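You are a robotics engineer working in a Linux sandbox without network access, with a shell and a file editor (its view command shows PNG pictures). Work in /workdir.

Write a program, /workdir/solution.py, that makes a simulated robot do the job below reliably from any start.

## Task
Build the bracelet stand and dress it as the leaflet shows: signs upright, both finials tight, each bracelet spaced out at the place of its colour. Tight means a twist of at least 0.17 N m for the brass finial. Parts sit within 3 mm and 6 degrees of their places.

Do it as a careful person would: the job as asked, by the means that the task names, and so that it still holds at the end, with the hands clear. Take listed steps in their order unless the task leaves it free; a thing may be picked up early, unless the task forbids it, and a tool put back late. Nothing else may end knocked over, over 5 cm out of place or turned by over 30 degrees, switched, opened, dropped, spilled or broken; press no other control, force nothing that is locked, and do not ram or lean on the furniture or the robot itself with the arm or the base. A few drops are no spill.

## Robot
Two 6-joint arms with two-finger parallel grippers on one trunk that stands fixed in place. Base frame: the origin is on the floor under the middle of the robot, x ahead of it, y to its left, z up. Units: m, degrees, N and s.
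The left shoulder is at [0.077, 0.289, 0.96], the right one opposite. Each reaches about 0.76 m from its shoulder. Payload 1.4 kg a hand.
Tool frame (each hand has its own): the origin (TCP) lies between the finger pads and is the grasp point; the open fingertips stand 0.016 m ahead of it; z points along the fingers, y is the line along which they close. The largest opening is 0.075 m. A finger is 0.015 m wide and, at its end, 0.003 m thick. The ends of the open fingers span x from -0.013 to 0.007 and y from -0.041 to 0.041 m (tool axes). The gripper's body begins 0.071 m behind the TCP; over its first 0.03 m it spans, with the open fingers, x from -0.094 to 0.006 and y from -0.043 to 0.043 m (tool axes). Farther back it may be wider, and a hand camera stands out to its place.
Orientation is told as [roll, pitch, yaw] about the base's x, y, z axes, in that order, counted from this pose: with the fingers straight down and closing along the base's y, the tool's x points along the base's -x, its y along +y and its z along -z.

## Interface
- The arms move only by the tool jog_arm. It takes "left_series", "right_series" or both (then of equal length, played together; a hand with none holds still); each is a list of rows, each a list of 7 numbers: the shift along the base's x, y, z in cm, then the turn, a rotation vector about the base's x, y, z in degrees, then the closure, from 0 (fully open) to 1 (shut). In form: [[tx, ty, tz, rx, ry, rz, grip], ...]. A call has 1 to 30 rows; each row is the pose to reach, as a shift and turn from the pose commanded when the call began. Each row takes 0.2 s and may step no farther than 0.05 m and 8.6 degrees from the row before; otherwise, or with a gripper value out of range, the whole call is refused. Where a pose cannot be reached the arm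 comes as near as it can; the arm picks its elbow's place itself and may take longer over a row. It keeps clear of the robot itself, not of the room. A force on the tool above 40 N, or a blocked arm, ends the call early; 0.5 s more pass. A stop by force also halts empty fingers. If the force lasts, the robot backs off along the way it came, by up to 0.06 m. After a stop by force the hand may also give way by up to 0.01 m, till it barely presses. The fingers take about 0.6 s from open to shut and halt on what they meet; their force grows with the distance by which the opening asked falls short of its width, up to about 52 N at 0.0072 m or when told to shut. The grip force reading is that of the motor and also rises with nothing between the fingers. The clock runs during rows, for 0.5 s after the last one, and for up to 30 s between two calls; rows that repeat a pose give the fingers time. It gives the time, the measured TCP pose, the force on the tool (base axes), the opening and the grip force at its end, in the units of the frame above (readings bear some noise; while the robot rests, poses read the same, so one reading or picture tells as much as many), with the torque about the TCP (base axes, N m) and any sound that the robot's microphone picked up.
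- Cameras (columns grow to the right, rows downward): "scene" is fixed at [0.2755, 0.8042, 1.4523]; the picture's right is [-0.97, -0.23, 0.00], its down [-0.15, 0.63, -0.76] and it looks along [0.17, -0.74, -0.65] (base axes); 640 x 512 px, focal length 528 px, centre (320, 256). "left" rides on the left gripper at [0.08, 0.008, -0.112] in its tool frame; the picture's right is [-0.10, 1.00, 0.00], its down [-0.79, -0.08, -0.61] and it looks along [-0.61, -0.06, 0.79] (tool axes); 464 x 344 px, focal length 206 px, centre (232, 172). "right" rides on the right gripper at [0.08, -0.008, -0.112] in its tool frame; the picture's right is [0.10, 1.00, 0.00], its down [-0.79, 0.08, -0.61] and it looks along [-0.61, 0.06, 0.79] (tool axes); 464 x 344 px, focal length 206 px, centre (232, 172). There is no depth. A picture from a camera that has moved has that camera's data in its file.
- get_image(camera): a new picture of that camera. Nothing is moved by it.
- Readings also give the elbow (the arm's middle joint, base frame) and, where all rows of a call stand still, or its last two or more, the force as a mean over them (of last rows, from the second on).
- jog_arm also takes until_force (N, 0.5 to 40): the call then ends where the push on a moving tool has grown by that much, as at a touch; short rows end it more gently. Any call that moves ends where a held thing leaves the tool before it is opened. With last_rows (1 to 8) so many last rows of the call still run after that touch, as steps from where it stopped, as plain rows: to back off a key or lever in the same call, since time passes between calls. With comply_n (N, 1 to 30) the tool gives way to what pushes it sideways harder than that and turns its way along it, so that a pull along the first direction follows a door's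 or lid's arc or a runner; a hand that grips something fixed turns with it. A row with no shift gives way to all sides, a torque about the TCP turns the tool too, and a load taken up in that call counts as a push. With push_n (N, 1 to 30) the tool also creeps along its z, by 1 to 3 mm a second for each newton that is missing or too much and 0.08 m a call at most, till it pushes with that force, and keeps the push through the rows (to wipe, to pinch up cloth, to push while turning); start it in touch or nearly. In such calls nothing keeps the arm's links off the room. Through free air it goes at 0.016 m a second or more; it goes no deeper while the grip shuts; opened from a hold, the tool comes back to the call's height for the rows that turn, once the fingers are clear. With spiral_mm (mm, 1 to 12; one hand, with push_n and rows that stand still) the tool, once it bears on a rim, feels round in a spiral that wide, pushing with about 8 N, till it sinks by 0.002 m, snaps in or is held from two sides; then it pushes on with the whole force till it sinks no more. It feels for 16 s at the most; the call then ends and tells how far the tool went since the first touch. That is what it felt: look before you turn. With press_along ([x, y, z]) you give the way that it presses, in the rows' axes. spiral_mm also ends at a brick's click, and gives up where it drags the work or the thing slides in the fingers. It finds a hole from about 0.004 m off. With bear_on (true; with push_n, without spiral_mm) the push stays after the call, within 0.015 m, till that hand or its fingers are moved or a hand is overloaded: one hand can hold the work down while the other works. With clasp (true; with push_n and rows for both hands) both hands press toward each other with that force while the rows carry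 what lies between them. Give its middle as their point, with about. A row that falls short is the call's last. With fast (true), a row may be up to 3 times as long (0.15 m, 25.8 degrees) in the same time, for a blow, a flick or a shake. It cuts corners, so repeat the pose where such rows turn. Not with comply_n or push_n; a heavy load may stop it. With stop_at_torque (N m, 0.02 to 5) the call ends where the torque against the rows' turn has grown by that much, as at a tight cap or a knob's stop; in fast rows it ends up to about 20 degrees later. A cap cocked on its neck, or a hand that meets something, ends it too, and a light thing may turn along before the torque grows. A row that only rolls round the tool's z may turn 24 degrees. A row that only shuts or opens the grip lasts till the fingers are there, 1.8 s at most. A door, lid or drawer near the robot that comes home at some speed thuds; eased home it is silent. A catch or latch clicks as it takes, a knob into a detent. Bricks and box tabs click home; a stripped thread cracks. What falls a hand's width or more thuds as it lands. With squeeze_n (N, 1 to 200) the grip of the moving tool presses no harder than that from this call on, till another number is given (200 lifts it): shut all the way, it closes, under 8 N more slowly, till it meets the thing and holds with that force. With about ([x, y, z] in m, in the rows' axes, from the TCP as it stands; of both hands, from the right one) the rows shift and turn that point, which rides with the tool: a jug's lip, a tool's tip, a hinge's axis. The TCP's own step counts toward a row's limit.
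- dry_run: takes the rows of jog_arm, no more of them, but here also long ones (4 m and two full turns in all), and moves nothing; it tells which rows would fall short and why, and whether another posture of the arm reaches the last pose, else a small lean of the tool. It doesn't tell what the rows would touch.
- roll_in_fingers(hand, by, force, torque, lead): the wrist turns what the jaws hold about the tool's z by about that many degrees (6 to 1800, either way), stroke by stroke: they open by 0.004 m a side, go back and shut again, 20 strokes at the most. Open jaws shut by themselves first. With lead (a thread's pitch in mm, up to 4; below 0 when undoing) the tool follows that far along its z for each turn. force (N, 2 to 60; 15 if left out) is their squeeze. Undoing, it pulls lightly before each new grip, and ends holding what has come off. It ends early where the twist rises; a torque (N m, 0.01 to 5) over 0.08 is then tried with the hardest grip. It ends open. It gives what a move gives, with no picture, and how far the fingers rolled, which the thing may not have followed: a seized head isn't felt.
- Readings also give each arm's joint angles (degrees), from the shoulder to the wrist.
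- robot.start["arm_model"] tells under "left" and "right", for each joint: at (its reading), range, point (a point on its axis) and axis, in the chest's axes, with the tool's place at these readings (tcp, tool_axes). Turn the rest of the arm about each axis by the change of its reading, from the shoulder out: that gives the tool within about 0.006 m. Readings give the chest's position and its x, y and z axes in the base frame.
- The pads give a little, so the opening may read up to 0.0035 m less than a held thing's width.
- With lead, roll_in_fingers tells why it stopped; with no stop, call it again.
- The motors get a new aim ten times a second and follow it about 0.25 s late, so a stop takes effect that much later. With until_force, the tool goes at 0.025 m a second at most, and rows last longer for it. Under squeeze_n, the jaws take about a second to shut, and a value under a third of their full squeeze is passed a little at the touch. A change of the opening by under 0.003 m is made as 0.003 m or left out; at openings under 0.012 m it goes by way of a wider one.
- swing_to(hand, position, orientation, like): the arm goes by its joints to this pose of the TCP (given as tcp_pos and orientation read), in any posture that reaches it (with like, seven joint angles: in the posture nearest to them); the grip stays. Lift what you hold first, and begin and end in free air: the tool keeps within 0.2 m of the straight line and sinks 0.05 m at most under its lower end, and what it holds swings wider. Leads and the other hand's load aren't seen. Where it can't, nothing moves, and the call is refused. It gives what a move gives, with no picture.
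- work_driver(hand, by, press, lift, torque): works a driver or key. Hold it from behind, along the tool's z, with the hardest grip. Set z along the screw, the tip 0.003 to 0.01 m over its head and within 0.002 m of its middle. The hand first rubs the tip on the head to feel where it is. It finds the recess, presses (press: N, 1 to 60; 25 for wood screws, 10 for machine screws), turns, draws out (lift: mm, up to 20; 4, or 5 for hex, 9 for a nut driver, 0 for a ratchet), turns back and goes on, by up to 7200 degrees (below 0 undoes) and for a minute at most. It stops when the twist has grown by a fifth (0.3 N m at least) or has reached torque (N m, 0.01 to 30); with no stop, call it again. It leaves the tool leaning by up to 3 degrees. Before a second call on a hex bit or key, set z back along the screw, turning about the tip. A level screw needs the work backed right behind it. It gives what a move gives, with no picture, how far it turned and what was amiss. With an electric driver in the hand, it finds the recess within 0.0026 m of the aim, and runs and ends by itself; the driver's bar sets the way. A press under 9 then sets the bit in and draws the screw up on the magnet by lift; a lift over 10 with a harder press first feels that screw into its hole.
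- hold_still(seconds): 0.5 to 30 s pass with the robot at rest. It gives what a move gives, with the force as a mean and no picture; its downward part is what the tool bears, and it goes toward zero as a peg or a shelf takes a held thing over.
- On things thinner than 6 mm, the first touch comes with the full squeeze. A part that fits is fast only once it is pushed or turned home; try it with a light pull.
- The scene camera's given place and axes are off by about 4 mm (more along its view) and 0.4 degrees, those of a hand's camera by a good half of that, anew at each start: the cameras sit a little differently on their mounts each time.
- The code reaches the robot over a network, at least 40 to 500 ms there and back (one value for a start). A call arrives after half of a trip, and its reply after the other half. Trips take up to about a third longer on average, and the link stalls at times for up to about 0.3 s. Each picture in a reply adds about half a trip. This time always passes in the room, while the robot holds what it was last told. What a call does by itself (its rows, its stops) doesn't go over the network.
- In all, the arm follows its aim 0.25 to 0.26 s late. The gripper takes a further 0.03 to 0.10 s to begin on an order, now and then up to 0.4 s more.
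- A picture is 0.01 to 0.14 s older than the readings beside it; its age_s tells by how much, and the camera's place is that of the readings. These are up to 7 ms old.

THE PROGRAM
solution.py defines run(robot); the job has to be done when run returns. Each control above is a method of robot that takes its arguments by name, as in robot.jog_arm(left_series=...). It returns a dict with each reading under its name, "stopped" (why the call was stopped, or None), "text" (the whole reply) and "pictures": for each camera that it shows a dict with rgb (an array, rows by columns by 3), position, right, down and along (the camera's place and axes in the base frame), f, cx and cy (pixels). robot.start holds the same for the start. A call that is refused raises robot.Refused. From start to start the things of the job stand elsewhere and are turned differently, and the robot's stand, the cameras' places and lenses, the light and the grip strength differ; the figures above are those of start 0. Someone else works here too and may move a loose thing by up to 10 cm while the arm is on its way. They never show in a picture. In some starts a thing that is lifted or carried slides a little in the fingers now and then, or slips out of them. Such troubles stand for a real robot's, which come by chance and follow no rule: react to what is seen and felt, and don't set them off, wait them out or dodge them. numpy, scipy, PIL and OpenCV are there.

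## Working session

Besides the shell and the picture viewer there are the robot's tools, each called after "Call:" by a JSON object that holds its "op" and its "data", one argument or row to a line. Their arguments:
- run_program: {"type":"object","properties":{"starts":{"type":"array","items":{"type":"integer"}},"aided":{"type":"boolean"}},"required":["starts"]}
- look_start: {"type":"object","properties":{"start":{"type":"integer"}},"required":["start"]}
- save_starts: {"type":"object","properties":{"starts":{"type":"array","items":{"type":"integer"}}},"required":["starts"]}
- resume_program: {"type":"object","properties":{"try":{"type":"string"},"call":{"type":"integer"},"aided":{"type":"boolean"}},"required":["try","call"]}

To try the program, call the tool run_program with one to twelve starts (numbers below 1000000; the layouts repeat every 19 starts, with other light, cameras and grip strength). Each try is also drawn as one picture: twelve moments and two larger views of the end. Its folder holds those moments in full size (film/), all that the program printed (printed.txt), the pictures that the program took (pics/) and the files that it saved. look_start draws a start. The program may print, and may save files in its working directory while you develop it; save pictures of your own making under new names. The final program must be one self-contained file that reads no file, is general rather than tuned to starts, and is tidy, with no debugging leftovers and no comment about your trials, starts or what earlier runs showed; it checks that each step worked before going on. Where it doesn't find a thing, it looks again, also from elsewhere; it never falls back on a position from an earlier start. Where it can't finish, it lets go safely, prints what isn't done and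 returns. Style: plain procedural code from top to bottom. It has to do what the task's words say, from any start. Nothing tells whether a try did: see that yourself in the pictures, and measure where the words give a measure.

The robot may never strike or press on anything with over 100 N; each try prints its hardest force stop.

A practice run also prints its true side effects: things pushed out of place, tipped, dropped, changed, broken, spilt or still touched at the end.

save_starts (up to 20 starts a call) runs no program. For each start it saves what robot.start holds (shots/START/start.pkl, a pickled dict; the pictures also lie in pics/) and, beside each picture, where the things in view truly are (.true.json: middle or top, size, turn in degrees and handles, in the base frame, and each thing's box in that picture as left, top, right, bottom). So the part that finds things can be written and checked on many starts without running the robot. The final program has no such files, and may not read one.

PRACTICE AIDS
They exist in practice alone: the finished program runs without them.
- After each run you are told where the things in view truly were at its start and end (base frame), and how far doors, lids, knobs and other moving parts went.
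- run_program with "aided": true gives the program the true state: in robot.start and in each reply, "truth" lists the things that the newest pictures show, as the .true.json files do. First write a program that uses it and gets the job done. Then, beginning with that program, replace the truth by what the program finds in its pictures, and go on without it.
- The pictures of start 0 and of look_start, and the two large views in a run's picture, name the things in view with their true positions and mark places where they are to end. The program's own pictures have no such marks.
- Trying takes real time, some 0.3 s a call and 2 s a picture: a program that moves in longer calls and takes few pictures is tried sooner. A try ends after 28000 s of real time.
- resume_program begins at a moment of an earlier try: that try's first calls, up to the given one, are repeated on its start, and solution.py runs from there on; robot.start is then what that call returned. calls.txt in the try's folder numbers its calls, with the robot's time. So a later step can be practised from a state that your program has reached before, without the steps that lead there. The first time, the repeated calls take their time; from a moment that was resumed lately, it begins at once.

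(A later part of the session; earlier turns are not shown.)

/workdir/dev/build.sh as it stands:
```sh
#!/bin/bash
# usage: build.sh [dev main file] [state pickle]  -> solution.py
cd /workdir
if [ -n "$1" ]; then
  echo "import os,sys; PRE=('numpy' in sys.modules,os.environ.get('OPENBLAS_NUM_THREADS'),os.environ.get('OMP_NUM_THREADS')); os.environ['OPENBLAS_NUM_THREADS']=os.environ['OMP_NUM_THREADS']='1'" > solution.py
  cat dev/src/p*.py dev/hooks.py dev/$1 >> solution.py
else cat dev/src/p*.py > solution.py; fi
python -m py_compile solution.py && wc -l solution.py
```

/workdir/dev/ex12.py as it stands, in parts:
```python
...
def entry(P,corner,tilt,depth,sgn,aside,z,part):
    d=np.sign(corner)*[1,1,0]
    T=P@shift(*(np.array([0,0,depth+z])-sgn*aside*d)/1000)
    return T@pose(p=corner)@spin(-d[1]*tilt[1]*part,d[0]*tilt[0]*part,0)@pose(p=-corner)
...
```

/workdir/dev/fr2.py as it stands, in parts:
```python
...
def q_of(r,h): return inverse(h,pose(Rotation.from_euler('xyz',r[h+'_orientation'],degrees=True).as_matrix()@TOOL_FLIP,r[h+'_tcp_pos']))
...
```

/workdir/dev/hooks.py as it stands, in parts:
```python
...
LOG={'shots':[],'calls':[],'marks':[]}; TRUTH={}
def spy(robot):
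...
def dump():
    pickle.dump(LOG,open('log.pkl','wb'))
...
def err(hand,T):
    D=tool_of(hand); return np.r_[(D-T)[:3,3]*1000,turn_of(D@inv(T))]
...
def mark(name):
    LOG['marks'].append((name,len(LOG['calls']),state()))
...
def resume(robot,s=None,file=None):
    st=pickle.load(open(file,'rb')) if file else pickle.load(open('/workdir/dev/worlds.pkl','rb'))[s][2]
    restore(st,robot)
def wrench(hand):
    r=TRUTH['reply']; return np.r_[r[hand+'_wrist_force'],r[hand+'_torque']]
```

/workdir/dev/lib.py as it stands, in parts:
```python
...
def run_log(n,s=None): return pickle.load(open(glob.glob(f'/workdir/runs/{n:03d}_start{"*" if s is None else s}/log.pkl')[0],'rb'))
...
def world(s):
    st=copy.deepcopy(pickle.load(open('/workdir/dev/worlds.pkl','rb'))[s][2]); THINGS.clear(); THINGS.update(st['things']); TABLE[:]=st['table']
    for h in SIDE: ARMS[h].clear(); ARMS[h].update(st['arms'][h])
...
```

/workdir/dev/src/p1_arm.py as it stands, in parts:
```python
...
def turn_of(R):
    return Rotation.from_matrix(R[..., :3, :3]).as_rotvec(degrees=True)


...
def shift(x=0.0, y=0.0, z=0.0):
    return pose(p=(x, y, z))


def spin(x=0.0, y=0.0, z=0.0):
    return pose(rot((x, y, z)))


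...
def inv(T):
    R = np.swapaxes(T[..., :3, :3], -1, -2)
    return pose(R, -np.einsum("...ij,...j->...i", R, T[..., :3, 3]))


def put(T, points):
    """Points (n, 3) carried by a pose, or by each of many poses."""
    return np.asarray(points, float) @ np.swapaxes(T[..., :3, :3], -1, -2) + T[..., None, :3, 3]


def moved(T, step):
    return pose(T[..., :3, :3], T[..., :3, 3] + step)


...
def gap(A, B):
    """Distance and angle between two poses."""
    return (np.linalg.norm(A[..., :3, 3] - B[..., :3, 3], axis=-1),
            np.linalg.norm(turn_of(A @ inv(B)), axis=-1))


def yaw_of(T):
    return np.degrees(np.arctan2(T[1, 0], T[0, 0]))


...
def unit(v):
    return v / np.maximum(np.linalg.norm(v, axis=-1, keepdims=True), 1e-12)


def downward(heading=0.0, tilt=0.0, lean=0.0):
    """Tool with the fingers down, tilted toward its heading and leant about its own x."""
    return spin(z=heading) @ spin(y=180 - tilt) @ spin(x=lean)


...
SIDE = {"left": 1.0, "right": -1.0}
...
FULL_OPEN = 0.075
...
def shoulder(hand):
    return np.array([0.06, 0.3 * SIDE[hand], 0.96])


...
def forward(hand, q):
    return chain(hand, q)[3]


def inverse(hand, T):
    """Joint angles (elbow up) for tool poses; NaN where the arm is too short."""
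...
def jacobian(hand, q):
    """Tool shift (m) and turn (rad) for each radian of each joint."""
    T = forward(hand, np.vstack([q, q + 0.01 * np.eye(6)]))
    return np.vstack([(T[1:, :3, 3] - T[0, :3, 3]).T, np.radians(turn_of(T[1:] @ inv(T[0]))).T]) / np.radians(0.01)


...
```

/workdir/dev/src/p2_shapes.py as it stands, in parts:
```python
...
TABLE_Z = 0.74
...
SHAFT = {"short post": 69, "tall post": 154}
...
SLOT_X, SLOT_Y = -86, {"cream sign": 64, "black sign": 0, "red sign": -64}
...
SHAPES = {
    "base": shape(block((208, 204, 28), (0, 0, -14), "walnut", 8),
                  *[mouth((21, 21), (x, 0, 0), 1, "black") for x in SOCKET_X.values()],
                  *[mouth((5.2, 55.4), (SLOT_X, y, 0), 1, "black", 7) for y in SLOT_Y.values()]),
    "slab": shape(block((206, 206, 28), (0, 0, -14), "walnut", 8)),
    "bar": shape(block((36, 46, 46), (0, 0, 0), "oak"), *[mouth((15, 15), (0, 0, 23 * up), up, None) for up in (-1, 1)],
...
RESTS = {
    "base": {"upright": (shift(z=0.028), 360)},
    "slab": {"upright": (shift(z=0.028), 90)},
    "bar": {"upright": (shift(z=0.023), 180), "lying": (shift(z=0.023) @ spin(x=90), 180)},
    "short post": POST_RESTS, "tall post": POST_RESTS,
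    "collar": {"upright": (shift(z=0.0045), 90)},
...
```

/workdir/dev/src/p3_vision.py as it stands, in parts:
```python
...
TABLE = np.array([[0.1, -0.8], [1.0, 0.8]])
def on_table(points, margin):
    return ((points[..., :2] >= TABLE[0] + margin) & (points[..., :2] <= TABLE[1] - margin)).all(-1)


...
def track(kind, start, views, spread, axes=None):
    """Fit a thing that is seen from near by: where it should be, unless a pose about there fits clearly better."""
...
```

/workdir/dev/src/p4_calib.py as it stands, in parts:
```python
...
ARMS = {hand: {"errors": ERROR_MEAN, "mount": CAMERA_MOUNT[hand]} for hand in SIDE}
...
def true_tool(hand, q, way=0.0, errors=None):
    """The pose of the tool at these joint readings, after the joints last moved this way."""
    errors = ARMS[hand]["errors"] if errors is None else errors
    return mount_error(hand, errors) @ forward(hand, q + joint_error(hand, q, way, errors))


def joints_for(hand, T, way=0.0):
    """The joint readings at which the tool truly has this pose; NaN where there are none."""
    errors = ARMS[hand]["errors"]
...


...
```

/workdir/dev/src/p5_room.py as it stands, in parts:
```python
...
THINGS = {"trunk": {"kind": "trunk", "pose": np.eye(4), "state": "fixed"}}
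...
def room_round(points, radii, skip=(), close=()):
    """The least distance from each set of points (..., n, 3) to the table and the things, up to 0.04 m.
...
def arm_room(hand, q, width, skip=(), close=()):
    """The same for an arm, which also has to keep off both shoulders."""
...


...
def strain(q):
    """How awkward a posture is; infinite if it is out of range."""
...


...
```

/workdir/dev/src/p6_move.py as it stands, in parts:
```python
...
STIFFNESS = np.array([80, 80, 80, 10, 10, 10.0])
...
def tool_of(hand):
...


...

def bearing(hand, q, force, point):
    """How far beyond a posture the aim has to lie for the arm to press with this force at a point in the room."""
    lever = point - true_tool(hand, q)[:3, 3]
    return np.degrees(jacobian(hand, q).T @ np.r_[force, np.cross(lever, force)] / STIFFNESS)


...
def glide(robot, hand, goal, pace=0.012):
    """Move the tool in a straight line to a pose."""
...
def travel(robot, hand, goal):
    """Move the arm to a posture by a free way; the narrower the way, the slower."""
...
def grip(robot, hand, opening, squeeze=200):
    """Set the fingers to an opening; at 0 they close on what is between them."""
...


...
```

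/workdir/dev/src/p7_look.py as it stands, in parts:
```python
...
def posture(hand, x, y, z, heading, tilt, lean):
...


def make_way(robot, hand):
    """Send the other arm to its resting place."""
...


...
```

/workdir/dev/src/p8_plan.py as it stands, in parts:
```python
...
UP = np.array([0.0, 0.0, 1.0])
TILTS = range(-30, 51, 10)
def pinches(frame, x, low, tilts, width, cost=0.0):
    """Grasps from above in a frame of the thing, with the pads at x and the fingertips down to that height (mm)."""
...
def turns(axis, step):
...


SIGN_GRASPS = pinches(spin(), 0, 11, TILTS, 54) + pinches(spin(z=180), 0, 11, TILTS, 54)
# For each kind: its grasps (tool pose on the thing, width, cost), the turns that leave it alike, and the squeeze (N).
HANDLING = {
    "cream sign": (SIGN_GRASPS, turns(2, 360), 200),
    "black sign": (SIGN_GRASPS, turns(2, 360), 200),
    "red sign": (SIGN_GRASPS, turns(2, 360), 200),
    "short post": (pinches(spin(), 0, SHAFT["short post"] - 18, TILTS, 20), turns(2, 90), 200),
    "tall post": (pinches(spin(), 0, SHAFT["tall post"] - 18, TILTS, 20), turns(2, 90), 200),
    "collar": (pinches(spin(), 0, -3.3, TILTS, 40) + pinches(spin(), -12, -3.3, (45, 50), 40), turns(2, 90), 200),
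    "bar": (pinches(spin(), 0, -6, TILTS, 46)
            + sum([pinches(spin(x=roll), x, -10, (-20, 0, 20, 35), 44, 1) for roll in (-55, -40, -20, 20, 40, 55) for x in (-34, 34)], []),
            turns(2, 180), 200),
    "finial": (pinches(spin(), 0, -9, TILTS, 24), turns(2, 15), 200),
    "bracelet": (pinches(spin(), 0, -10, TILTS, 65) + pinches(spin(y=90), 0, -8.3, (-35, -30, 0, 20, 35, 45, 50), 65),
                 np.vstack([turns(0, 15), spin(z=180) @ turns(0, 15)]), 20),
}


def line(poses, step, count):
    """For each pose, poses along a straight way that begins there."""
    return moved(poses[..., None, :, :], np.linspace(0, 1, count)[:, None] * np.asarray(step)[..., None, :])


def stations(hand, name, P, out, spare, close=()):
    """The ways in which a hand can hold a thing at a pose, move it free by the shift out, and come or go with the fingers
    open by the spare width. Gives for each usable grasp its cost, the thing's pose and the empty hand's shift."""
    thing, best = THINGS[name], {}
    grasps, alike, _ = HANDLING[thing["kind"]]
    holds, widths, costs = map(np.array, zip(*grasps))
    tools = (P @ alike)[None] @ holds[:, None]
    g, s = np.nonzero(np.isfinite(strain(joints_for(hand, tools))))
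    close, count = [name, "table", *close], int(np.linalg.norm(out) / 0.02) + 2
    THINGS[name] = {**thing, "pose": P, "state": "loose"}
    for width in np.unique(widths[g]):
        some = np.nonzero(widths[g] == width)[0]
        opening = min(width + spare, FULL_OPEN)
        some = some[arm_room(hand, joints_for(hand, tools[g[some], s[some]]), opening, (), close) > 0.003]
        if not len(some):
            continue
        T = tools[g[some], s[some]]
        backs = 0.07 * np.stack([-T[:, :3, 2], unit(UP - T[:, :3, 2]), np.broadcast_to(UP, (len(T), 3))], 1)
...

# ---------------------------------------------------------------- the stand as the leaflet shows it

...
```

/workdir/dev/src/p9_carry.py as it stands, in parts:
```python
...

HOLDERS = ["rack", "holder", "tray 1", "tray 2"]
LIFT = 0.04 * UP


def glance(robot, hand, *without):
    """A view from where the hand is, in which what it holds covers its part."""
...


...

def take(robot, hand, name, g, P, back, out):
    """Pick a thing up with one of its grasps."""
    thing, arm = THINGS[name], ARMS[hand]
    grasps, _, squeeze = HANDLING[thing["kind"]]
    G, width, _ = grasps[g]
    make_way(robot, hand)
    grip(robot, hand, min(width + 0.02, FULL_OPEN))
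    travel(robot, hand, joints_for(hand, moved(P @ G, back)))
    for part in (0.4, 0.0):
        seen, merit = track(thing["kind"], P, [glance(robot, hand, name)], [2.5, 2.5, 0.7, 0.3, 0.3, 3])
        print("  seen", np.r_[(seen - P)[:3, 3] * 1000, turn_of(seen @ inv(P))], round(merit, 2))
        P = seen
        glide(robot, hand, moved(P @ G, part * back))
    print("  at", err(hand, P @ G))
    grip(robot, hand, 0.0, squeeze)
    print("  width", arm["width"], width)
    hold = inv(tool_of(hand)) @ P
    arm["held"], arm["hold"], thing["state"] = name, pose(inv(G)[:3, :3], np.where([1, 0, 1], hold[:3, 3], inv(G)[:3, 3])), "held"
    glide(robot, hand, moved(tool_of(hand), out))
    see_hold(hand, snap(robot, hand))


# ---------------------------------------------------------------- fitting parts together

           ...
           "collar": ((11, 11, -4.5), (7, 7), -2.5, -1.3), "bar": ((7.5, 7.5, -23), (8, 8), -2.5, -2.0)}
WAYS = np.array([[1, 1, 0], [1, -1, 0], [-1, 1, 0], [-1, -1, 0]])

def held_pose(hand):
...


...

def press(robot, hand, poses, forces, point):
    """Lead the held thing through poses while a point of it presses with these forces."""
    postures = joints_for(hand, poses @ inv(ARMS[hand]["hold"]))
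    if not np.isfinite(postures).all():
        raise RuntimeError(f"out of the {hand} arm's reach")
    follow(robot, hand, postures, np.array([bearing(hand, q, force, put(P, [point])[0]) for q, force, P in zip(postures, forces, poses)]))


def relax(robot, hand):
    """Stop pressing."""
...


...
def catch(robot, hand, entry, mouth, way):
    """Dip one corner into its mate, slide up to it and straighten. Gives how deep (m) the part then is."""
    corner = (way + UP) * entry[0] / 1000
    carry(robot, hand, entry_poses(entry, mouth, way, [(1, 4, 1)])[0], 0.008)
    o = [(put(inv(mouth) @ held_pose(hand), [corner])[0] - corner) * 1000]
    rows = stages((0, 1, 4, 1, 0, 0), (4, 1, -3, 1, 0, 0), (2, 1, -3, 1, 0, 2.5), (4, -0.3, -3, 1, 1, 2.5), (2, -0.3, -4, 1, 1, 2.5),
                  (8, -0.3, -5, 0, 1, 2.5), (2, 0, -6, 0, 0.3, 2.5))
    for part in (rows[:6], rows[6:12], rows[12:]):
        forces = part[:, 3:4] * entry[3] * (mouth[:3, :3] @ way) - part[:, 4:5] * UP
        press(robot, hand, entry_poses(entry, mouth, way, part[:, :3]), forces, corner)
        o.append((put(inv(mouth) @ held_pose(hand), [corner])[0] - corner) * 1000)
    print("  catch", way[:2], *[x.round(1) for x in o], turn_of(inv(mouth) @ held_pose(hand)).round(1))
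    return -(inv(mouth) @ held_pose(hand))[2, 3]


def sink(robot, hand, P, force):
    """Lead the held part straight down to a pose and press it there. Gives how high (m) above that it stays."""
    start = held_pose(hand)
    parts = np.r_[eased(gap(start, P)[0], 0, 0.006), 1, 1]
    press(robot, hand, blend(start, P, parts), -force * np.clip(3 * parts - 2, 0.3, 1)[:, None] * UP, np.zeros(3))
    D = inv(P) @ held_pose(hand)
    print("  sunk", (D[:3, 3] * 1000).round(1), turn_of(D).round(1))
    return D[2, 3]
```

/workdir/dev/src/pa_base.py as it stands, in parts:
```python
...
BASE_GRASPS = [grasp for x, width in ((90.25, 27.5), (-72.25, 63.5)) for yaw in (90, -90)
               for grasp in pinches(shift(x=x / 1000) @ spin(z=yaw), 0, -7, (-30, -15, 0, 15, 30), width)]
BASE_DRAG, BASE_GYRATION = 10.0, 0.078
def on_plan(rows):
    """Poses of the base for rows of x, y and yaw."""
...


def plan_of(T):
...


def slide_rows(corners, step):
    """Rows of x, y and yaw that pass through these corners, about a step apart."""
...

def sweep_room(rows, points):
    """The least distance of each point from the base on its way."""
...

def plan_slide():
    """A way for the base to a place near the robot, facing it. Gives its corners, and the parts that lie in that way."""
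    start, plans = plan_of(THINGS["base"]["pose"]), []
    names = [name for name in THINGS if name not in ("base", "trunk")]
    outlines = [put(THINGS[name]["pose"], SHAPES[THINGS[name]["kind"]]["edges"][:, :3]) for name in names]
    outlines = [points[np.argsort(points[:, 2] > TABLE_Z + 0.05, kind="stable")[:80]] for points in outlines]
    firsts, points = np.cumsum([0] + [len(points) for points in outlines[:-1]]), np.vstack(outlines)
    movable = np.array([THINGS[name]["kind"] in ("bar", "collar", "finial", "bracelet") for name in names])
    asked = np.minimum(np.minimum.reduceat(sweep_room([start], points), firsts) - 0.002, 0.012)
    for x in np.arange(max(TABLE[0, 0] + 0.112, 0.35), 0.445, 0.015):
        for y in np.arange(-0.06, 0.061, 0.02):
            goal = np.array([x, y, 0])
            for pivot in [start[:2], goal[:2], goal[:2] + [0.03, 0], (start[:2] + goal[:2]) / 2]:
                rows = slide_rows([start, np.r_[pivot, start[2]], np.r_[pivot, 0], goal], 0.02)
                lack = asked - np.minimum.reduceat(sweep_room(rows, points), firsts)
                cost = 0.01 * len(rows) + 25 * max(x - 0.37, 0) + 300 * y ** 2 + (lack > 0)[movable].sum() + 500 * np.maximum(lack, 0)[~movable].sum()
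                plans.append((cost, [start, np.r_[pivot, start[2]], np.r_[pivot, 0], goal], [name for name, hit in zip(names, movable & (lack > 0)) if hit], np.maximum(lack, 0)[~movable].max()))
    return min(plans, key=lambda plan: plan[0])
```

View /tmp/o.png

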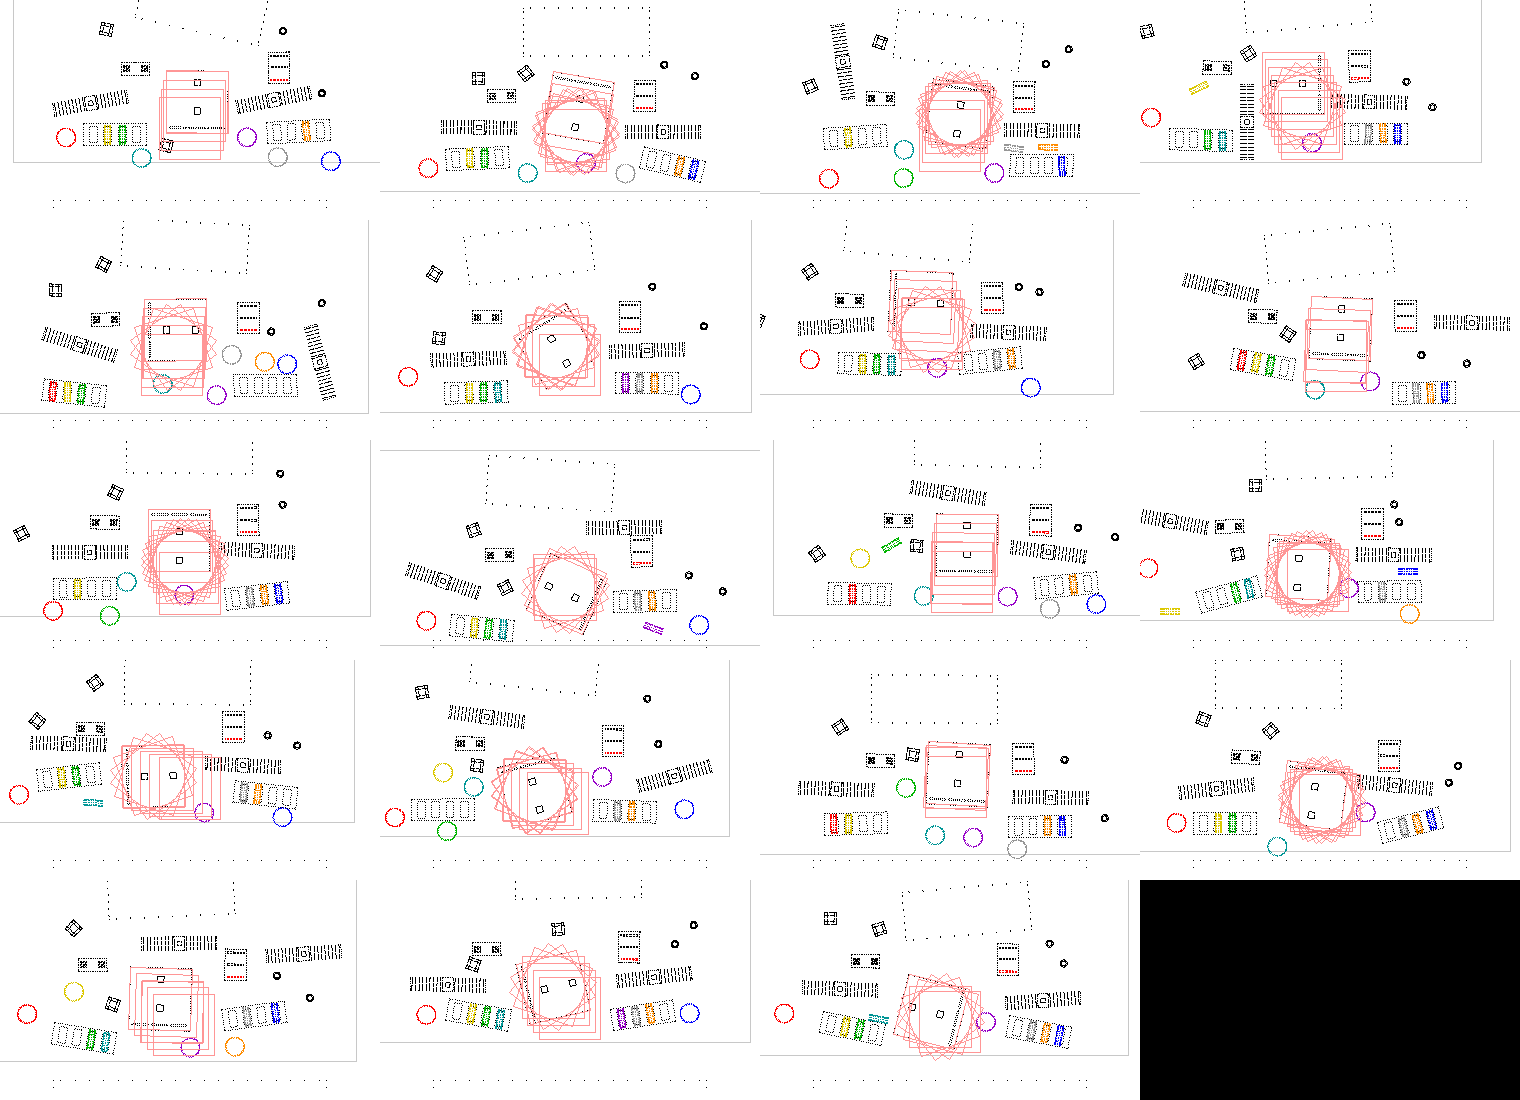

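```bash
cd /workdir/dev; export OMP_NUM_THREADS=1 OPENBLAS_NUM_THREADS=1; python - <<'E'
p='src/p6_move.py'; s=open(p).read()
s=s.replace('''def bearing(hand, q, force, point):
    """How far beyond a posture the aim has to lie for the arm to press with this force at a point in the room."""
    lever = point - true_tool(hand, q)[:3, 3]
    return np.degrees(jacobian(hand, q).T @ np.r_[force, np.cross(lever, force)] / STIFFNESS)''','''def bearing(hand, q, wrench, point):
    """How far beyond a posture the aim has to lie for the arm to bear with this force and torque on a point in the room."""
    force, lever = wrench[:3], point - true_tool(hand, q)[:3, 3]
    return np.degrees(jacobian(hand, q).T @ np.r_[force, wrench[3:] + np.cross(lever, force)] / STIFFNESS)''')
open(p,'w').write(s)

p='src/p8_plan.py'; s=open(p).read()
a=s.index('SIGN_GRASPS ='); b=s.index('# ---------------------------------------------------------------- the stand as')
s=s[:a]+'''SIGN_GRASPS = pinches(spin(), 0, 11, TILTS, 54) + pinches(spin(z=180), 0, 11, TILTS, 54)
# For each kind: the grasps (tool pose on the thing, width, cost) by which it is fitted, those by which it is only shifted,
# the turns that leave it alike, and the squeeze (N).
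HANDLING = {
    **{sign: (SIGN_GRASPS, [], turns(2, 360), 200) for sign in SLOT_Y},
    **{post: (pinches(spin(), 0, SHAFT[post] - 18, TILTS, 20), [], turns(2, 90), 200) for post in SHAFT},
    "collar": (pinches(spin(), 0, -3.3, TILTS, 40) + pinches(spin(), -12, -3.3, (45, 50), 40), [], turns(2, 90), 200),
    "bar": (pinches(spin(), 0, -6, TILTS, 46),
            [grasp for roll in (-40, -20, 0, 20, 40) for x in (-70, -34, 34, 70)
             for grasp in pinches(spin(x=roll), x, -10, (0, 25, 45), 44, abs(x) / 30)], turns(2, 180), 200),
    "finial": (pinches(spin(), 0, -9, TILTS, 24), [], turns(2, 15), 200),
    "bracelet": (pinches(spin(), 0, -8, TILTS, 65) + pinches(spin(y=90), 0, -8.3, (-35, -30, 0, 20, 35, 45, 50), 65),
                 [grasp for yaw in (90, -90) for grasp in pinches(shift(z=0.0305) @ spin(z=yaw), 0, -7, (-20, 0, 20), 19.5, 1)],
                 np.vstack([turns(0, 15), spin(z=180) @ turns(0, 15)]), 20),
}
HOLDERS = ["rack", "holder", "tray 1", "tray 2"]
LIFT = 0.04 * UP


def grasps_of(name):
    return sum(HANDLING[THINGS[name]["kind"]][:2], [])


def line(poses, step, count):
    """For each pose, poses along a straight way that begins there."""
    return moved(poses[..., None, :, :], np.linspace(0, 1, count)[:, None] * np.asarray(step)[..., None, :])


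def stations(name, P, out=LIFT, spare=0.02, close=HOLDERS, only=None):
    """The ways in which a thing can be held at a pose and moved free by the shift out, and in which the hand can come
    or go with the fingers open by the spare width. Gives for each usable (hand, grasp) its cost, the thing's pose
    and the empty hand's shift."""
    thing, alike, best = THINGS[name], HANDLING[THINGS[name]["kind"]][2], {}
    close, count = [name, "table", *close], int(np.linalg.norm(out) / 0.02) + 2
    THINGS[name] = {**thing, "pose": P, "state": "loose"}
    for hand, g in [(hand, g) for hand in SIDE for g in range(len(grasps_of(name)))] if only is None else only:
        hold, width, price = grasps_of(name)[g]
        poses, opening = P @ alike, min(width + spare, FULL_OPEN)
        poses = poses[np.isfinite(strain(joints_for(hand, poses @ hold))) & ((poses @ hold)[:, 2, 2] < -0.2)]
        if len(poses):
            poses = poses[arm_room(hand, joints_for(hand, poses @ hold), opening, (), close) > 0.003]
        if not len(poses):
            continue
        T = poses @ hold
        backs = 0.07 * np.stack([-T[:, :3, 2], unit(UP - T[:, :3, 2]), np.broadcast_to(UP, (len(T), 3))], 1)
        carried, empty = joints_for(hand, line(T, out, count)), joints_for(hand, line(T[:, None], backs, 5))
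        costs = strain(carried).max(-1)[:, None] + 0.3 * strain(empty).max(-1) + price
        k, b = np.unravel_index(np.argsort(costs, None)[:min(12, np.isfinite(costs).sum())], costs.shape)
        room = np.minimum(arm_room(hand, carried[k], width, [name], close).min(-1), arm_room(hand, empty[k, b], opening, (), close).min(-1))
        totals = costs[k, b] + np.maximum(0.02 - room, 0) * 60
        if (room > 0.003).any():
            pick = np.argmin(np.where(room > 0.003, totals, np.inf))
            best[hand, g] = (totals[pick], poses[k[pick]], backs[k[pick], b[pick]])
    THINGS[name] = thing
    return best


def cheapest(first, second):
    """The (hand, grasp) that serves best at two stations, and its cost."""
    return min([(key, first[key][0] + second[key][0]) for key in first if key in second], key=lambda entry: entry[1], default=(None, np.inf))


def free_spots(name, keep_clear):
    """Poses on the table with much room round a thing, within easy reach and off the plan rows that the base will pass."""
    kind, spots = THINGS[name]["kind"], []
    x, y = np.meshgrid(np.arange(TABLE[0, 0] + 0.03, 0.6, 0.025), np.arange(-0.6, 0.61, 0.025))
    places = np.c_[x.ravel(), y.ravel(), np.full(x.size, TABLE_Z)]
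    reach = np.hypot(places[:, 0] - shoulder("left")[0], np.abs(places[:, 1]) - shoulder("left")[1])
    for rest in ["upright", "lying"][:1 + (kind == "bracelet")]:
        for yaw in np.arange(0, RESTS[kind][rest][1], 22.5):
            poses = moved(spin(z=yaw) @ RESTS[kind][rest][0], places)
            points = put(poses, SHAPES[kind]["edges"][:40, :3])
            room = np.minimum(room_round(points, 0.0, [name, "table"]), sweep_room(keep_clear, points.reshape(-1, 3)).reshape(len(poses), -1).min(1))
            costs = 100 * (0.04 - room) + 12 * np.abs(reach - 0.36) + 2 * np.linalg.norm(places - THINGS[name]["pose"][:3, 3], axis=1)
            usable = (room > 0.012) & on_table(points, 0.02).all(1) & (reach > 0.22)
            spots += zip(costs[usable], [rest] * usable.sum(), poses[usable])
    return [spot[1:] for spot in sorted(spots, key=lambda spot: spot[0])]


def plan_parking(name, picks, wanted, keep_clear):
    """A spot where a thing can be put with one of the grasps that pick it up, and be taken with one of the wanted ones.
    Gives the (hand, grasp), the station at that spot and the way it then lies, or None."""
    plans, tried = [], []
    for rest, P in free_spots(name, keep_clear):
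        if len(plans) < 4 and len(tried) < 150 and not any(gap(P, other)[0] < 0.06 and gap(P, other)[1] < 10 for other in tried):
            tried.append(P)
            if (takes := stations(name, P, only=wanted)) and (puts := stations(name, P, only=picks)):
                key, cost = cheapest(picks, puts)
                plans.append((cost + cheapest(takes, wanted)[1], key, puts[key], rest))
    return min(plans, key=lambda plan: plan[0])[1:] if plans else None


'''+s[b:]
open(p,'w').write(s)

p='src/p9_carry.py'; s=open(p).read()
s=s.replace('''HOLDERS = ["rack", "holder", "tray 1", "tray 2"]
LIFT = 0.04 * UP


''','')
s=s.replace('''def take(robot, hand, name, g, P, back, out):
    """Pick a thing up with one of its grasps."""
    thing, arm = THINGS[name], ARMS[hand]
    grasps, _, squeeze = HANDLING[thing["kind"]]
    G, width, _ = grasps[g]''','''def take(robot, name, key, station):
    """Pick a thing up with one of its grasps."""
    (hand, g), (_, P, back) = key, station
    thing, arm, (G, width, _) = THINGS[name], ARMS[hand], grasps_of(name)[g]
    squeeze, out = HANDLING[thing["kind"]][3], LIFT''')
s=s.replace('''def press(robot, hand, poses, forces, point):
    """Lead the held thing through poses while a point of it presses with these forces."""''','''def press(robot, hand, poses, wrenches, point=(0, 0, 0)):
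    """Lead the held thing through poses while a point of it bears with these forces and torques."""''')
s=s.replace('[bearing(hand, q, force, put(P, [point])[0]) for q, force, P in zip(postures, forces, poses)]','[bearing(hand, q, wrench, put(P, [point])[0]) for q, wrench, P in zip(postures, wrenches, poses)]')
s=s.replace('part[:, :3]), forces, corner)','part[:, :3]), np.c_[forces, 0 * forces], corner)')
s=s.replace('-force * np.clip(3 * parts - 2, 0.3, 1)[:, None] * UP, np.zeros(3))','-force * np.clip(3 * parts - 2, 0.3, 1)[:, None] * DOWNWARD)')
s=s.replace('-force * np.clip','force * np.clip').replace('WAYS = np','DOWNWARD = np.array([0.0, 0, -1, 0, 0, 0])\nWAYS = np')
s=s.replace('''# ---------------------------------------------------------------- fitting parts together''','''def let_go(robot, hand, P, back, spare, state):
    """Open the fingers on a thing that is at this pose, and draw them back."""
    arm = ARMS[hand]
    relax(robot, hand)
    THINGS[arm["held"]].update(pose=P, state=state)
    arm["held"] = None
    grip(robot, hand, arm["width"] + spare)
    glide(robot, hand, moved(tool_of(hand), back))


def park(robot, name, wanted, keep_clear):
    """Put a thing elsewhere on the table, so that one of the wanted grasps can take it."""
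    picks = stations(name, THINGS[name]["pose"])
    if not (plan := plan_parking(name, picks, wanted, keep_clear)):
        raise RuntimeError("no spot to put the " + name)
    key, (_, P, back), rest = plan
    hand = key[0]
    print("park", name, key, rest, P[:2, 3].round(3))
    take(robot, name, key, picks[key])
    travel(robot, hand, joints_for(hand, moved(P, LIFT) @ inv(ARMS[hand]["hold"])))
    sink(robot, hand, P, 2)
    THINGS[name]["rest"] = rest
    let_go(robot, hand, P, back, 0.02, "loose")


# ---------------------------------------------------------------- fitting parts together''')
open(p,'w').write(s)

p='src/pa_base.py'; s=open(p).read()
a=s.index('def plan_slide')
s=s[:a]+'''def plan_slide():
    """A way for the base to a place near the robot, facing it: a shift, a turn and a shift.
    Gives its rows and the parts that lie in that way."""
    start = plan_of(THINGS["base"]["pose"])
    names = [name for name in THINGS if name not in ("base", "trunk")]
    outlines = [put(THINGS[name]["pose"], SHAPES[THINGS[name]["kind"]]["edges"][:, :3]) for name in names]
    outlines = [points[np.argsort(points[:, 2] > TABLE_Z + 0.05, kind="stable")[:80]] for points in outlines]
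    firsts, points = np.cumsum([0] + [len(points) for points in outlines[:-1]]), np.vstack(outlines)
    kinds = np.array([THINGS[name]["kind"] for name in names])
    movable = np.isin(kinds, ["bar", "collar", "finial", "bracelet"])
    asked = np.minimum(np.minimum.reduceat(sweep_room([start], points), firsts) - 0.002, 0.012)
    lack = lambda rows: np.maximum(asked - np.minimum.reduceat(sweep_room(rows, points), firsts), 0)
    price = lambda rows: np.where(movable, lack(rows) > 0.004, lack(rows) * np.where(kinds == "tray", 150, 400)).sum() + 0.01 * len(rows)
    goals = [np.array([x, y, 0]) for x in np.arange(max(TABLE[0, 0] + 0.112, 0.35), 0.43, 0.01) for y in np.arange(-0.06, 0.061, 0.01)]
    goal = min(goals, key=lambda goal: price([goal]) + 40 * max(goal[0] - 0.37, 0) + 300 * goal[1] ** 2 + np.hypot(*(goal - start)[:2]))
    pivots = [start[:2]] + [goal[:2] + [x, y] for x in np.arange(0, 0.15, 0.015) for y in np.arange(-0.06, 0.08, 0.015)]
    ways = [[start, np.r_[pivot, start[2]], np.r_[pivot, 0], goal] for pivot in pivots] if abs(start[2]) > 15 else [[start, goal]]
    rows = slide_rows(min(ways, key=lambda corners: price(slide_rows(corners, 0.025))), 0.005)
    print("slide", start, goal, {n: round(1000 * v) for n, v in zip(names, lack(rows)) if v > 0})
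    return rows, [name for name, hit in zip(names, movable & (lack(rows) > 0.004)) if hit]


def best_stroke(rows):
    """The hand and grasp that take the base farthest along these rows, and for how many rows."""
    strokes = []
    for hand in SIDE:
        for grasp in BASE_GRASPS:
            tools = on_plan(rows) @ grasp[0]
            q, above = joints_for(hand, tools), joints_for(hand, moved(tools, LIFT))
            costs = np.maximum(strain(q), strain(above))
            count = np.argmin(np.r_[costs < 1.5, False])
            count = np.argmin(np.r_[arm_room(hand, q[:count], grasp[1] + 0.016, ["base"]) > 0.008, False])
            if count > 1:
                strokes.append((count - 15 * (costs[:count].mean() + grasp[2]), hand, grasp, count))
    if not strokes:
        raise RuntimeError("no hold on the base")
    return max(strokes, key=lambda stroke: stroke[0])[1:]


def drag_wrenches(rows):
    """The force and torque that keep the base sliding along these rows."""
    twists = unit(np.gradient(rows, axis=0) * [1, 1, np.radians(BASE_GYRATION)]) * BASE_DRAG
    return twists @ np.array([[1, 0, 0, 0, 0, 0], [0, 1, 0, 0, 0, 0], [0, 0, 0, 0, 0, BASE_GYRATION]])


def see_base(robot, hand):
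    """Fit the base anew from where the hand is."""
    T, merit = track("base", THINGS["base"]["pose"], [glance(robot, hand, "base")], [4, 4, 1, 0.3, 0.3, 2])
    print("  base", (plan_of(T) - plan_of(THINGS["base"]["pose"])) * [1000, 1000, 1], round(merit, 2))
    THINGS["base"]["pose"] = on_plan(plan_of(T))
    return T


def stroke_base(robot, rows):
    """Take the base by a wall and slide it along as many of these rows as one hand can."""
    hand, (G, width, _), count = best_stroke(rows)
    arm, base = ARMS[hand], THINGS["base"]
    make_way(robot, hand)
    grip(robot, hand, width + 0.016)
    travel(robot, hand, joints_for(hand, moved(base["pose"] @ G, LIFT)))
    B = see_base(robot, hand)
    glide(robot, hand, moved(B @ G, 0.012 * UP))
    glide(robot, hand, moved(B @ G, -0.002 * UP), 0.006)
    print("  at", err(hand, B @ G), hand, width, count, len(rows))
    grip(robot, hand, 0.0)
    print("  width", arm["width"])
    arm["held"], arm["hold"], base["state"] = "base", inv(tool_of(hand)) @ B, "held"
    path = rows[:count] + (plan_of(B) - rows[0]) * [1, 1, 0] * np.linspace(1, 0, count)[:, None]
    level = B @ inv(on_plan(plan_of(B)))
    for part in np.array_split(np.arange(count), count // 12 + 1):
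        press(robot, hand, level @ on_plan(path[part]), drag_wrenches(path)[part] + 2 * DOWNWARD)
        D = held_pose(hand)
        print("  lag", (plan_of(D) - path[part[-1]]) * [1000, 1000, 1], round((D - B)[2, 3] * 1000, 1), turn_of(spin(z=-yaw_of(D)) @ D)[:2], arm["width"])
    let_go(robot, hand, on_plan(plan_of(held_pose(hand))), LIFT, 0.014, "loose")
    see_base(robot, hand)


def face_base(robot):
    """Bring the base near and turn its front to the robot, after clearing its way."""
    for _ in range(8):
        rows, in_the_way = plan_slide()
        if len(rows) < 5:
            return
        for name in in_the_way:
            park(robot, name, {(hand, g): (0,) for hand in SIDE for g in range(len(HANDLING[THINGS[name]["kind"]][0]))}, rows[::4])
        stroke_base(robot, rows)
    raise RuntimeError("the base didn't slide into place")
'''
open(p,'w').write(s)
E
cat > ex14.py <<'E'
def flatten():
    for n,t in THINGS.items():
        if t['kind'] in('collar','finial') and t['state']=='loose': t['pose'][2,3]=TABLE_Z+RESTS[t['kind']]['upright'][0][2,3]
def run(robot):
    robot=spy(robot); resume(robot,int(open('/tmp/layout').read())); flatten()
    try: face_base(robot); mark('faced')
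    except Exception: traceback.print_exc(limit=-2)
    dump()
E
./build.sh ex14.py; echo 1 > /tmp/layout; python - <<'E'
from lib import *
for s in range(19):
    world(s); print(s,end=' '); t0=time.time(); rows,N=plan_slide(); o=[]; k=0
    try:
        while k<len(rows)-1: h,g,c=best_stroke(rows[k:]); o.append((h[0],g[1],int(c))); k+=c-1
    except Exception as e: o.append(e)
    print('   ',len(rows),o,round(time.time()-t0,1))
E
```

```text
1765 solution.py
0 slide [ 0.4929 -0.0243 -0.5548] [0.404 0.    0.   ] {'collar 1': 59}
    20 [('r', 0.0635, 20)] 0.1
1 slide [  0.4742  -0.0285 170.0017] [0.37 0.   0.  ] {'purple bracelet': 67, 'teal bracelet': 2}
    94 [('r', 0.0275, 78), ('l', 0.0275, 17)] 1.1
2 slide [  0.4536  -0.0318 172.4164] [0.37 0.   0.  ] {'teal bracelet': 3}
    89 [('r', 0.0635, 71), ('r', 0.0635, 19)] 1.0
3 slide [ 0.5559  0.1214 89.9842] [0.404 0.06  0.   ] {'bar 2': 46, 'tray 2': 5, 'purple bracelet': 101}
    70 [('l', 0.0275, 48), ('l', 0.0275, 23)] 0.7
4 slide [  0.4665   0.0483 -89.6025] [0.37 0.05 0.  ] {'purple bracelet': 3, 'teal bracelet': 65}
    58 [('r', 0.0635, 49), ('l', 0.0275, 10)] 0.7
5 slide [   0.4115    0.0458 -148.0561] [0.37 0.   0.  ] {}
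    74 [('r', 0.0275, 74)] 0.8
6 slide [  0.5587   0.0981 -92.644 ] [0.364 0.05  0.   ] {'bar 2': 24, 'rack': 0, 'tray 1': 2, 'tray 2': 39, 'purple bracelet': 112}
    83 [('l', 0.0635, 52), ('l', 0.0635, 4), ('l', 0.0635, 2), ('l', 0.0275, 28)] 1.0
7 slide [ 0.4709 -0.036  -2.1461] [ 0.37 -0.01  0.  ] {'purple bracelet': 26, 'teal bracelet': 45}
    22 [('r', 0.0635, 22)] 0.1
8 slide [  0.4982   0.0358 179.8742] [0.366 0.02  0.   ] {'bar 1': 4, 'purple bracelet': 100}
    104 [('r', 0.0275, 32), ('l', 0.0635, 52), ('l', 0.0275, 22)] 1.1
9 slide [ 0.3193  0.0098 66.3651] [0.35 0.   0.  ] {}
    39 [('l', 0.0275, 39)] 0.7
10 slide [ 0.4821 -0.0565 -0.4452] [ 0.37 -0.02  0.  ] {'collar 1': 3, 'teal bracelet': 38}
    25 [('r', 0.0635, 25)] 0.1
11 slide [  0.4081   0.1054 176.3294] [0.37 0.03 0.  ] {'purple bracelet': 53}
    92 [('r', 0.0275, 47), ('l', 0.0275, 46)] 1.1
12 slide [  0.4456   0.1221 -88.4035] [0.404 0.    0.   ] {'bar 1': 53, 'purple bracelet': 67}
    64 [('l', 0.0635, 54), ('l', 0.0635, 11)] 0.8
13 slide [   0.3986    0.1178 -165.5474] [0.366 0.04  0.   ] {}
    88 [('l', 0.0275, 88)] 1.0
14 slide [ 0.4525 -0.0272 -2.9821] [ 0.4  -0.01  0.  ] {}
    13 [('r', 0.0635, 13)] 0.1
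15 slide [  0.3817   0.054  172.6874] [0.37 0.03 0.  ] {'teal bracelet': 2}
    86 [('l', 0.0635, 86)] 0.9
16 slide [ 0.4363  0.0991 -1.7282] [0.37 0.01 0.  ] {'purple bracelet': 52}
    24 [('l', 0.0275, 24)] 0.2
17 slide [  0.4756   0.0557 -76.5533] [0.404 0.    0.   ] {}
    51 [('r', 0.0275, 51)] 0.6
18 slide [ 0.393   0.062  75.4973] [0.37 0.03 0.  ] {'purple bracelet': 2, 'teal bracelet': 7}
    48 [('l', 0.0275, 48)] 0.6
```

Call:
{"op": "resume_program", "data": {
  "try": "018_start1",
  "call": 143
}}

```text
start 1: the program ran to its end; ended at 461 s after 13 calls; force stops 0; side effects: none; picture: runs/027_start1/film.png
truly, at the start (base frame, m): weighted stand base middle [0.469, -0.025, 0.754], turned 80.0 degrees; short oak post middle [0.505, 0.2, 0.809], turned -90.0 degrees; square brass collar middle [0.582, 0.15, 0.744], turned 129.0 degrees; velvet bar middle [0.401, 0.306, 0.763], turned -90.0 degrees; tall oak post middle [0.505, 0.26, 0.852], turned -90.0 degrees; square brass collar middle [0.563, 0.307, 0.744], turned 179.0 degrees; velvet bar middle [0.39, -0.308, 0.763], turned -90.0 degrees; sign plate middle [0.51, -0.245, 0.773], turned -90.0 degrees; sign plate middle [0.55, -0.245, 0.773], turned -90.0 degrees; sign plate middle [0.47, -0.245, 0.773], turned -90.0 degrees; wide laced bracelet middle [0.276, -0.363, 0.778], turned -103.0 degrees; wide laced bracelet middle [0.251, 0.143, 0.75], turned 166.0 degrees; wide laced bracelet middle [0.297, 0.334, 0.778], turned -87.0 degrees; wide laced bracelet middle [0.285, -0.052, 0.75], turned -156.0 degrees; wide laced bracelet middle [0.299, 0.286, 0.778], turned -87.0 degrees; wide laced bracelet middle [0.264, 0.472, 0.75], turned 96.0 degrees
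truly, at the end (base frame, m): weighted stand base middle [0.469, -0.025, 0.754], turned 80.0 degrees; short oak post middle [0.505, 0.2, 0.809], turned -90.0 degrees; square brass collar middle [0.582, 0.15, 0.744], turned 129.0 degrees; velvet bar middle [0.401, 0.306, 0.763], turned -90.0 degrees; tall oak post middle [0.505, 0.26, 0.852], turned -90.0 degrees; square brass collar middle [0.563, 0.307, 0.744], turned 179.0 degrees; velvet bar middle [0.39, -0.308, 0.763], turned -90.0 degrees; sign plate middle [0.51, -0.245, 0.773], turned -90.0 degrees; sign plate middle [0.55, -0.245, 0.773], turned -90.0 degrees; sign plate middle [0.47, -0.245, 0.773], turned -90.0 degrees; wide laced bracelet middle [0.276, -0.363, 0.778], turned -103.0 degrees; wide laced bracelet middle [0.251, 0.143, 0.75], turned 166.0 degrees; wide laced bracelet middle [0.297, 0.334, 0.778], turned -87.0 degrees; wide laced bracelet middle [0.285, -0.052, 0.75], turned -156.0 degrees; wide laced bracelet middle [0.299, 0.286, 0.778], turned -87.0 degrees; wide laced bracelet middle [0.264, 0.472, 0.75], turned 96.0 degrees
slide [  0.47  -0.03 170.  ] [0.37 0.   0.  ] {'purple bracelet': 67, 'teal bracelet': 2}
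park purple bracelet ('right', 9) upright [ 0.35 -0.5 ]
  seen [-0.73  0.4  -0.26  0.01  0.01  0.  ] 0.57
  seen [-0.16 -0.07 -0.26  0.01  0.01  0.  ] 0.57
  at [ 0.95 -2.   72.   -0.04  0.02 -0.05]
  width 0.0 0.065
  hold [-0.   0.1  0. ] [-0.   0.  -0.1] -0.07 -0.07
Traceback (most recent call last):
Refused: row 1 steps farther than a row can; nothing moved
```

```bash
cd /workdir/dev; export OMP_NUM_THREADS=1 OPENBLAS_NUM_THREADS=1; python - <<'E'
from lib import *
from fr2 import q_of
L=run_log(27); world(1)
for c in L['calls']:
    if c[0]=='jog_arm':
        r=c[2]; q=q_of(r,'right'); print(len(c[3]),r['stopped'],r['text'].split('time_s')[0][:300],[k for k in r if not k.startswith(('left_','right_','chest')) and k not in('text','stopped','time_s')],r['right_tcp_pos'],r['right_orientation'],q.round(),arm_room('right',q,.075,[n for n in THINGS if n!='trunk']+['table']).round(3))
print(L['calls'][4][2]['text'])
E
```

```text
3 None  ["right joints allow a turn about the tool's z of"] [0.17, -0.5208, 1.052] [0.0, -10.4, -55.1] [-63.  -3.  90.  83.  89.  -8.] 0.04
26 None  ["right joints allow a turn about the tool's z of"] [0.371, -0.2703, 0.9153] [-6.7, 17.1, 52.6] [ 18.  26.  92.  72. 105. -34.] 0.04
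25 None  ["right joints allow a turn about the tool's z of"] [0.2792, -0.0515, 0.8291] [1.9, 33.2, 123.0] [ 67.  44.  92.  65. 116. -51.] 0.017
9 None  ['right hand out of reach, approached as far as the arm can', "right joints allow a turn about the tool's z of"] [0.279, -0.0514, 0.8289] [1.9, 33.2, 123.0] [ 67.  45.  92.  65. 116. -51.] 0.017
12 None  ['right hand out of reach, approached as far as the arm can', "right joints allow a turn about the tool's z of"] [0.2789, -0.0514, 0.8289] [1.9, 33.2, 123.0] [ 67.  45.  92.  65. 116. -51.] 0.017
3 None  ["right joints allow a turn about the tool's z of"] [0.2788, -0.0515, 0.8287] [2.0, 33.3, 123.0] [ 67.  45.  92.  66. 116. -51.] 0.017
11 None  ["right joints allow a turn about the tool's z of"] [0.28, -0.0528, 0.9325] [2.5, 33.6, 123.2] [ 67.  36.  82.  85. 116. -51.] 0.04
25 None  ['right hand out of reach, approached as far as the arm can', "right joints allow a turn about the tool's z of"] [0.2796, -0.0566, 0.9372] [3.5, 34.1, 123.6] [ 66.  35.  81.  86. 116. -51.] 0.04
25 None  ["right joints allow a turn about the tool's z of"] [0.2662, -0.1916, 0.8556] [-40.6, 25.5, 63.6] [ 58.  25. 124.  52. 133.  -7.] 0.04
time_s: 441.8
left_tcp_pos: [0.1698, 0.5195, 1.0502]
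left_orientation: [0.2, -10.0, 55.0]
left_wrist_force: [-0.3, 0.3, -0.5]
left_torque: [-0.01, 0.0, -0.03]
left_width: 0.0
left_grasp_force: 41.5
left_joint angles: [-62.8, -3.3, 0.0, 90.7, 82.6, 88.8, -7.7]
left_elbow: [0.0618, 0.304, 1.2239]
right_tcp_pos: [0.279, -0.0514, 0.8289]
right_orientation: [1.9, 33.2, 123.0]
right_wrist_force: [0.2, -1.4, 0.3]
right_torque: [-0.03, 0.06, -0.02]
right_width: 0.075
right_grasp_force: 0.0
right_joint angles: [66.8, 44.5, 0.0, 91.8, 65.4, 115.9, -50.6]
right_elbow: [0.1412, -0.112, 1.1479]
right hand out of reach, approached as far as the arm can: row 1 (row 1: the arm would meet the robot's body; short by 0.01 m and 1.0 degrees)
right joints allow a turn about the tool's z of: [170.0, 0.0]
chest position: [0.0003, 0.0001, 0.96]
chest axes: [[1.0, 0.0, 0.0], [0.0, 1.0, 0.0], [0.0, 0.0, 1.0]]
```

```bash
cd /workdir/dev; cat > ex15.py <<'E'
import re
def run(robot):
    resume(robot,1); rng=np.random.default_rng(0); R=[]; shown=0
    h='right'; make_way(robot,h); travel(robot,h,posture(h,.33,.25,.98,0,0,0)); T0=forward(h,ARMS[h]['aim'])
    while len(R)<500:
        T=moved(downward(rng.uniform(-180,180),rng.uniform(-40,50),rng.uniform(-25,25)*(rng.random()<.5)),[rng.uniform(.17,.3),rng.uniform(-.6,.1),rng.uniform(.748,.8)])
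        way=unit(np.array([1,0,rng.uniform(0,1.5)])); P=moved(T,np.linspace(.14,0,29)[:,None]*way); q=inverse(h,P)
        if not np.isfinite(strain(q)).all(): continue
        series=np.c_[100*(P[:,:3,3]-T0[:3,3]),turn_of(P@inv(T0)),np.zeros(29)]
        t=robot.dry_run(right_series=series.tolist())['text']
        if shown<4: print(t[:500]); shown+=1
        R.append((q,t))
    LOG['R']=R; dump()
E
./build.sh ex15.py
```

```text
1770 solution.py
```

Call:
{"op": "resume_program", "data": {
  "try": "018_start1",
  "call": 143
}}

```text
start 1: the program ran to its end; ended at 557 s after 501 calls; force stops 0; side effects: none; picture: runs/028_start1/film.png
truly, at the start (base frame, m): weighted stand base middle [0.469, -0.025, 0.754], turned 80.0 degrees; short oak post middle [0.505, 0.2, 0.809], turned -90.0 degrees; square brass collar middle [0.582, 0.15, 0.744], turned 129.0 degrees; velvet bar middle [0.401, 0.306, 0.763], turned -90.0 degrees; tall oak post middle [0.505, 0.26, 0.852], turned -90.0 degrees; square brass collar middle [0.563, 0.307, 0.744], turned 179.0 degrees; velvet bar middle [0.39, -0.308, 0.763], turned -90.0 degrees; sign plate middle [0.51, -0.245, 0.773], turned -90.0 degrees; sign plate middle [0.55, -0.245, 0.773], turned -90.0 degrees; sign plate middle [0.47, -0.245, 0.773], turned -90.0 degrees; wide laced bracelet middle [0.276, -0.363, 0.778], turned -103.0 degrees; wide laced bracelet middle [0.251, 0.143, 0.75], turned 166.0 degrees; wide laced bracelet middle [0.297, 0.334, 0.778], turned -87.0 degrees; wide laced bracelet middle [0.285, -0.052, 0.75], turned -156.0 degrees; wide laced bracelet middle [0.299, 0.286, 0.778], turned -87.0 degrees; wide laced bracelet middle [0.264, 0.472, 0.75], turned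 96.0 degrees
truly, at the end (base frame, m): weighted stand base middle [0.469, -0.025, 0.754], turned 80.0 degrees; short oak post middle [0.505, 0.2, 0.809], turned -90.0 degrees; square brass collar middle [0.582, 0.15, 0.744], turned 129.0 degrees; velvet bar middle [0.401, 0.306, 0.763], turned -90.0 degrees; tall oak post middle [0.505, 0.26, 0.852], turned -90.0 degrees; square brass collar middle [0.563, 0.307, 0.744], turned 179.0 degrees; velvet bar middle [0.39, -0.308, 0.763], turned -90.0 degrees; sign plate middle [0.51, -0.245, 0.773], turned -90.0 degrees; sign plate middle [0.55, -0.245, 0.773], turned -90.0 degrees; sign plate middle [0.47, -0.245, 0.773], turned -90.0 degrees; wide laced bracelet middle [0.276, -0.363, 0.778], turned -103.0 degrees; wide laced bracelet middle [0.251, 0.143, 0.75], turned 166.0 degrees; wide laced bracelet middle [0.297, 0.334, 0.778], turned -87.0 degrees; wide laced bracelet middle [0.285, -0.052, 0.75], turned -156.0 degrees; wide laced bracelet middle [0.299, 0.286, 0.778], turned -87.0 degrees; wide laced bracelet middle [0.264, 0.472, 0.75], turned 96.0 degrees
every row is in reach
every row is in reach
right hand would fall short: row 29 (row 29: the arm would meet the robot's body; short by 0.006 m and 0.0 degrees; no clear posture reaches the last pose from here; it does with the tool turned by [-4.0, 13.0, -5.0] degrees about the base axes)
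right hand would fall short: row 14, 15, 16, 17, 18, 19, 20, 21, 22, 23, 24, 25, 26, 27, 28, 29 (row 14: the arm would meet the robot's body; short by 0.006 m and 0.0 degrees; no clear posture reaches the last pose from here; it does with the tool turned by [11.0, 28.0, 0.0] degrees about the base axes)
```

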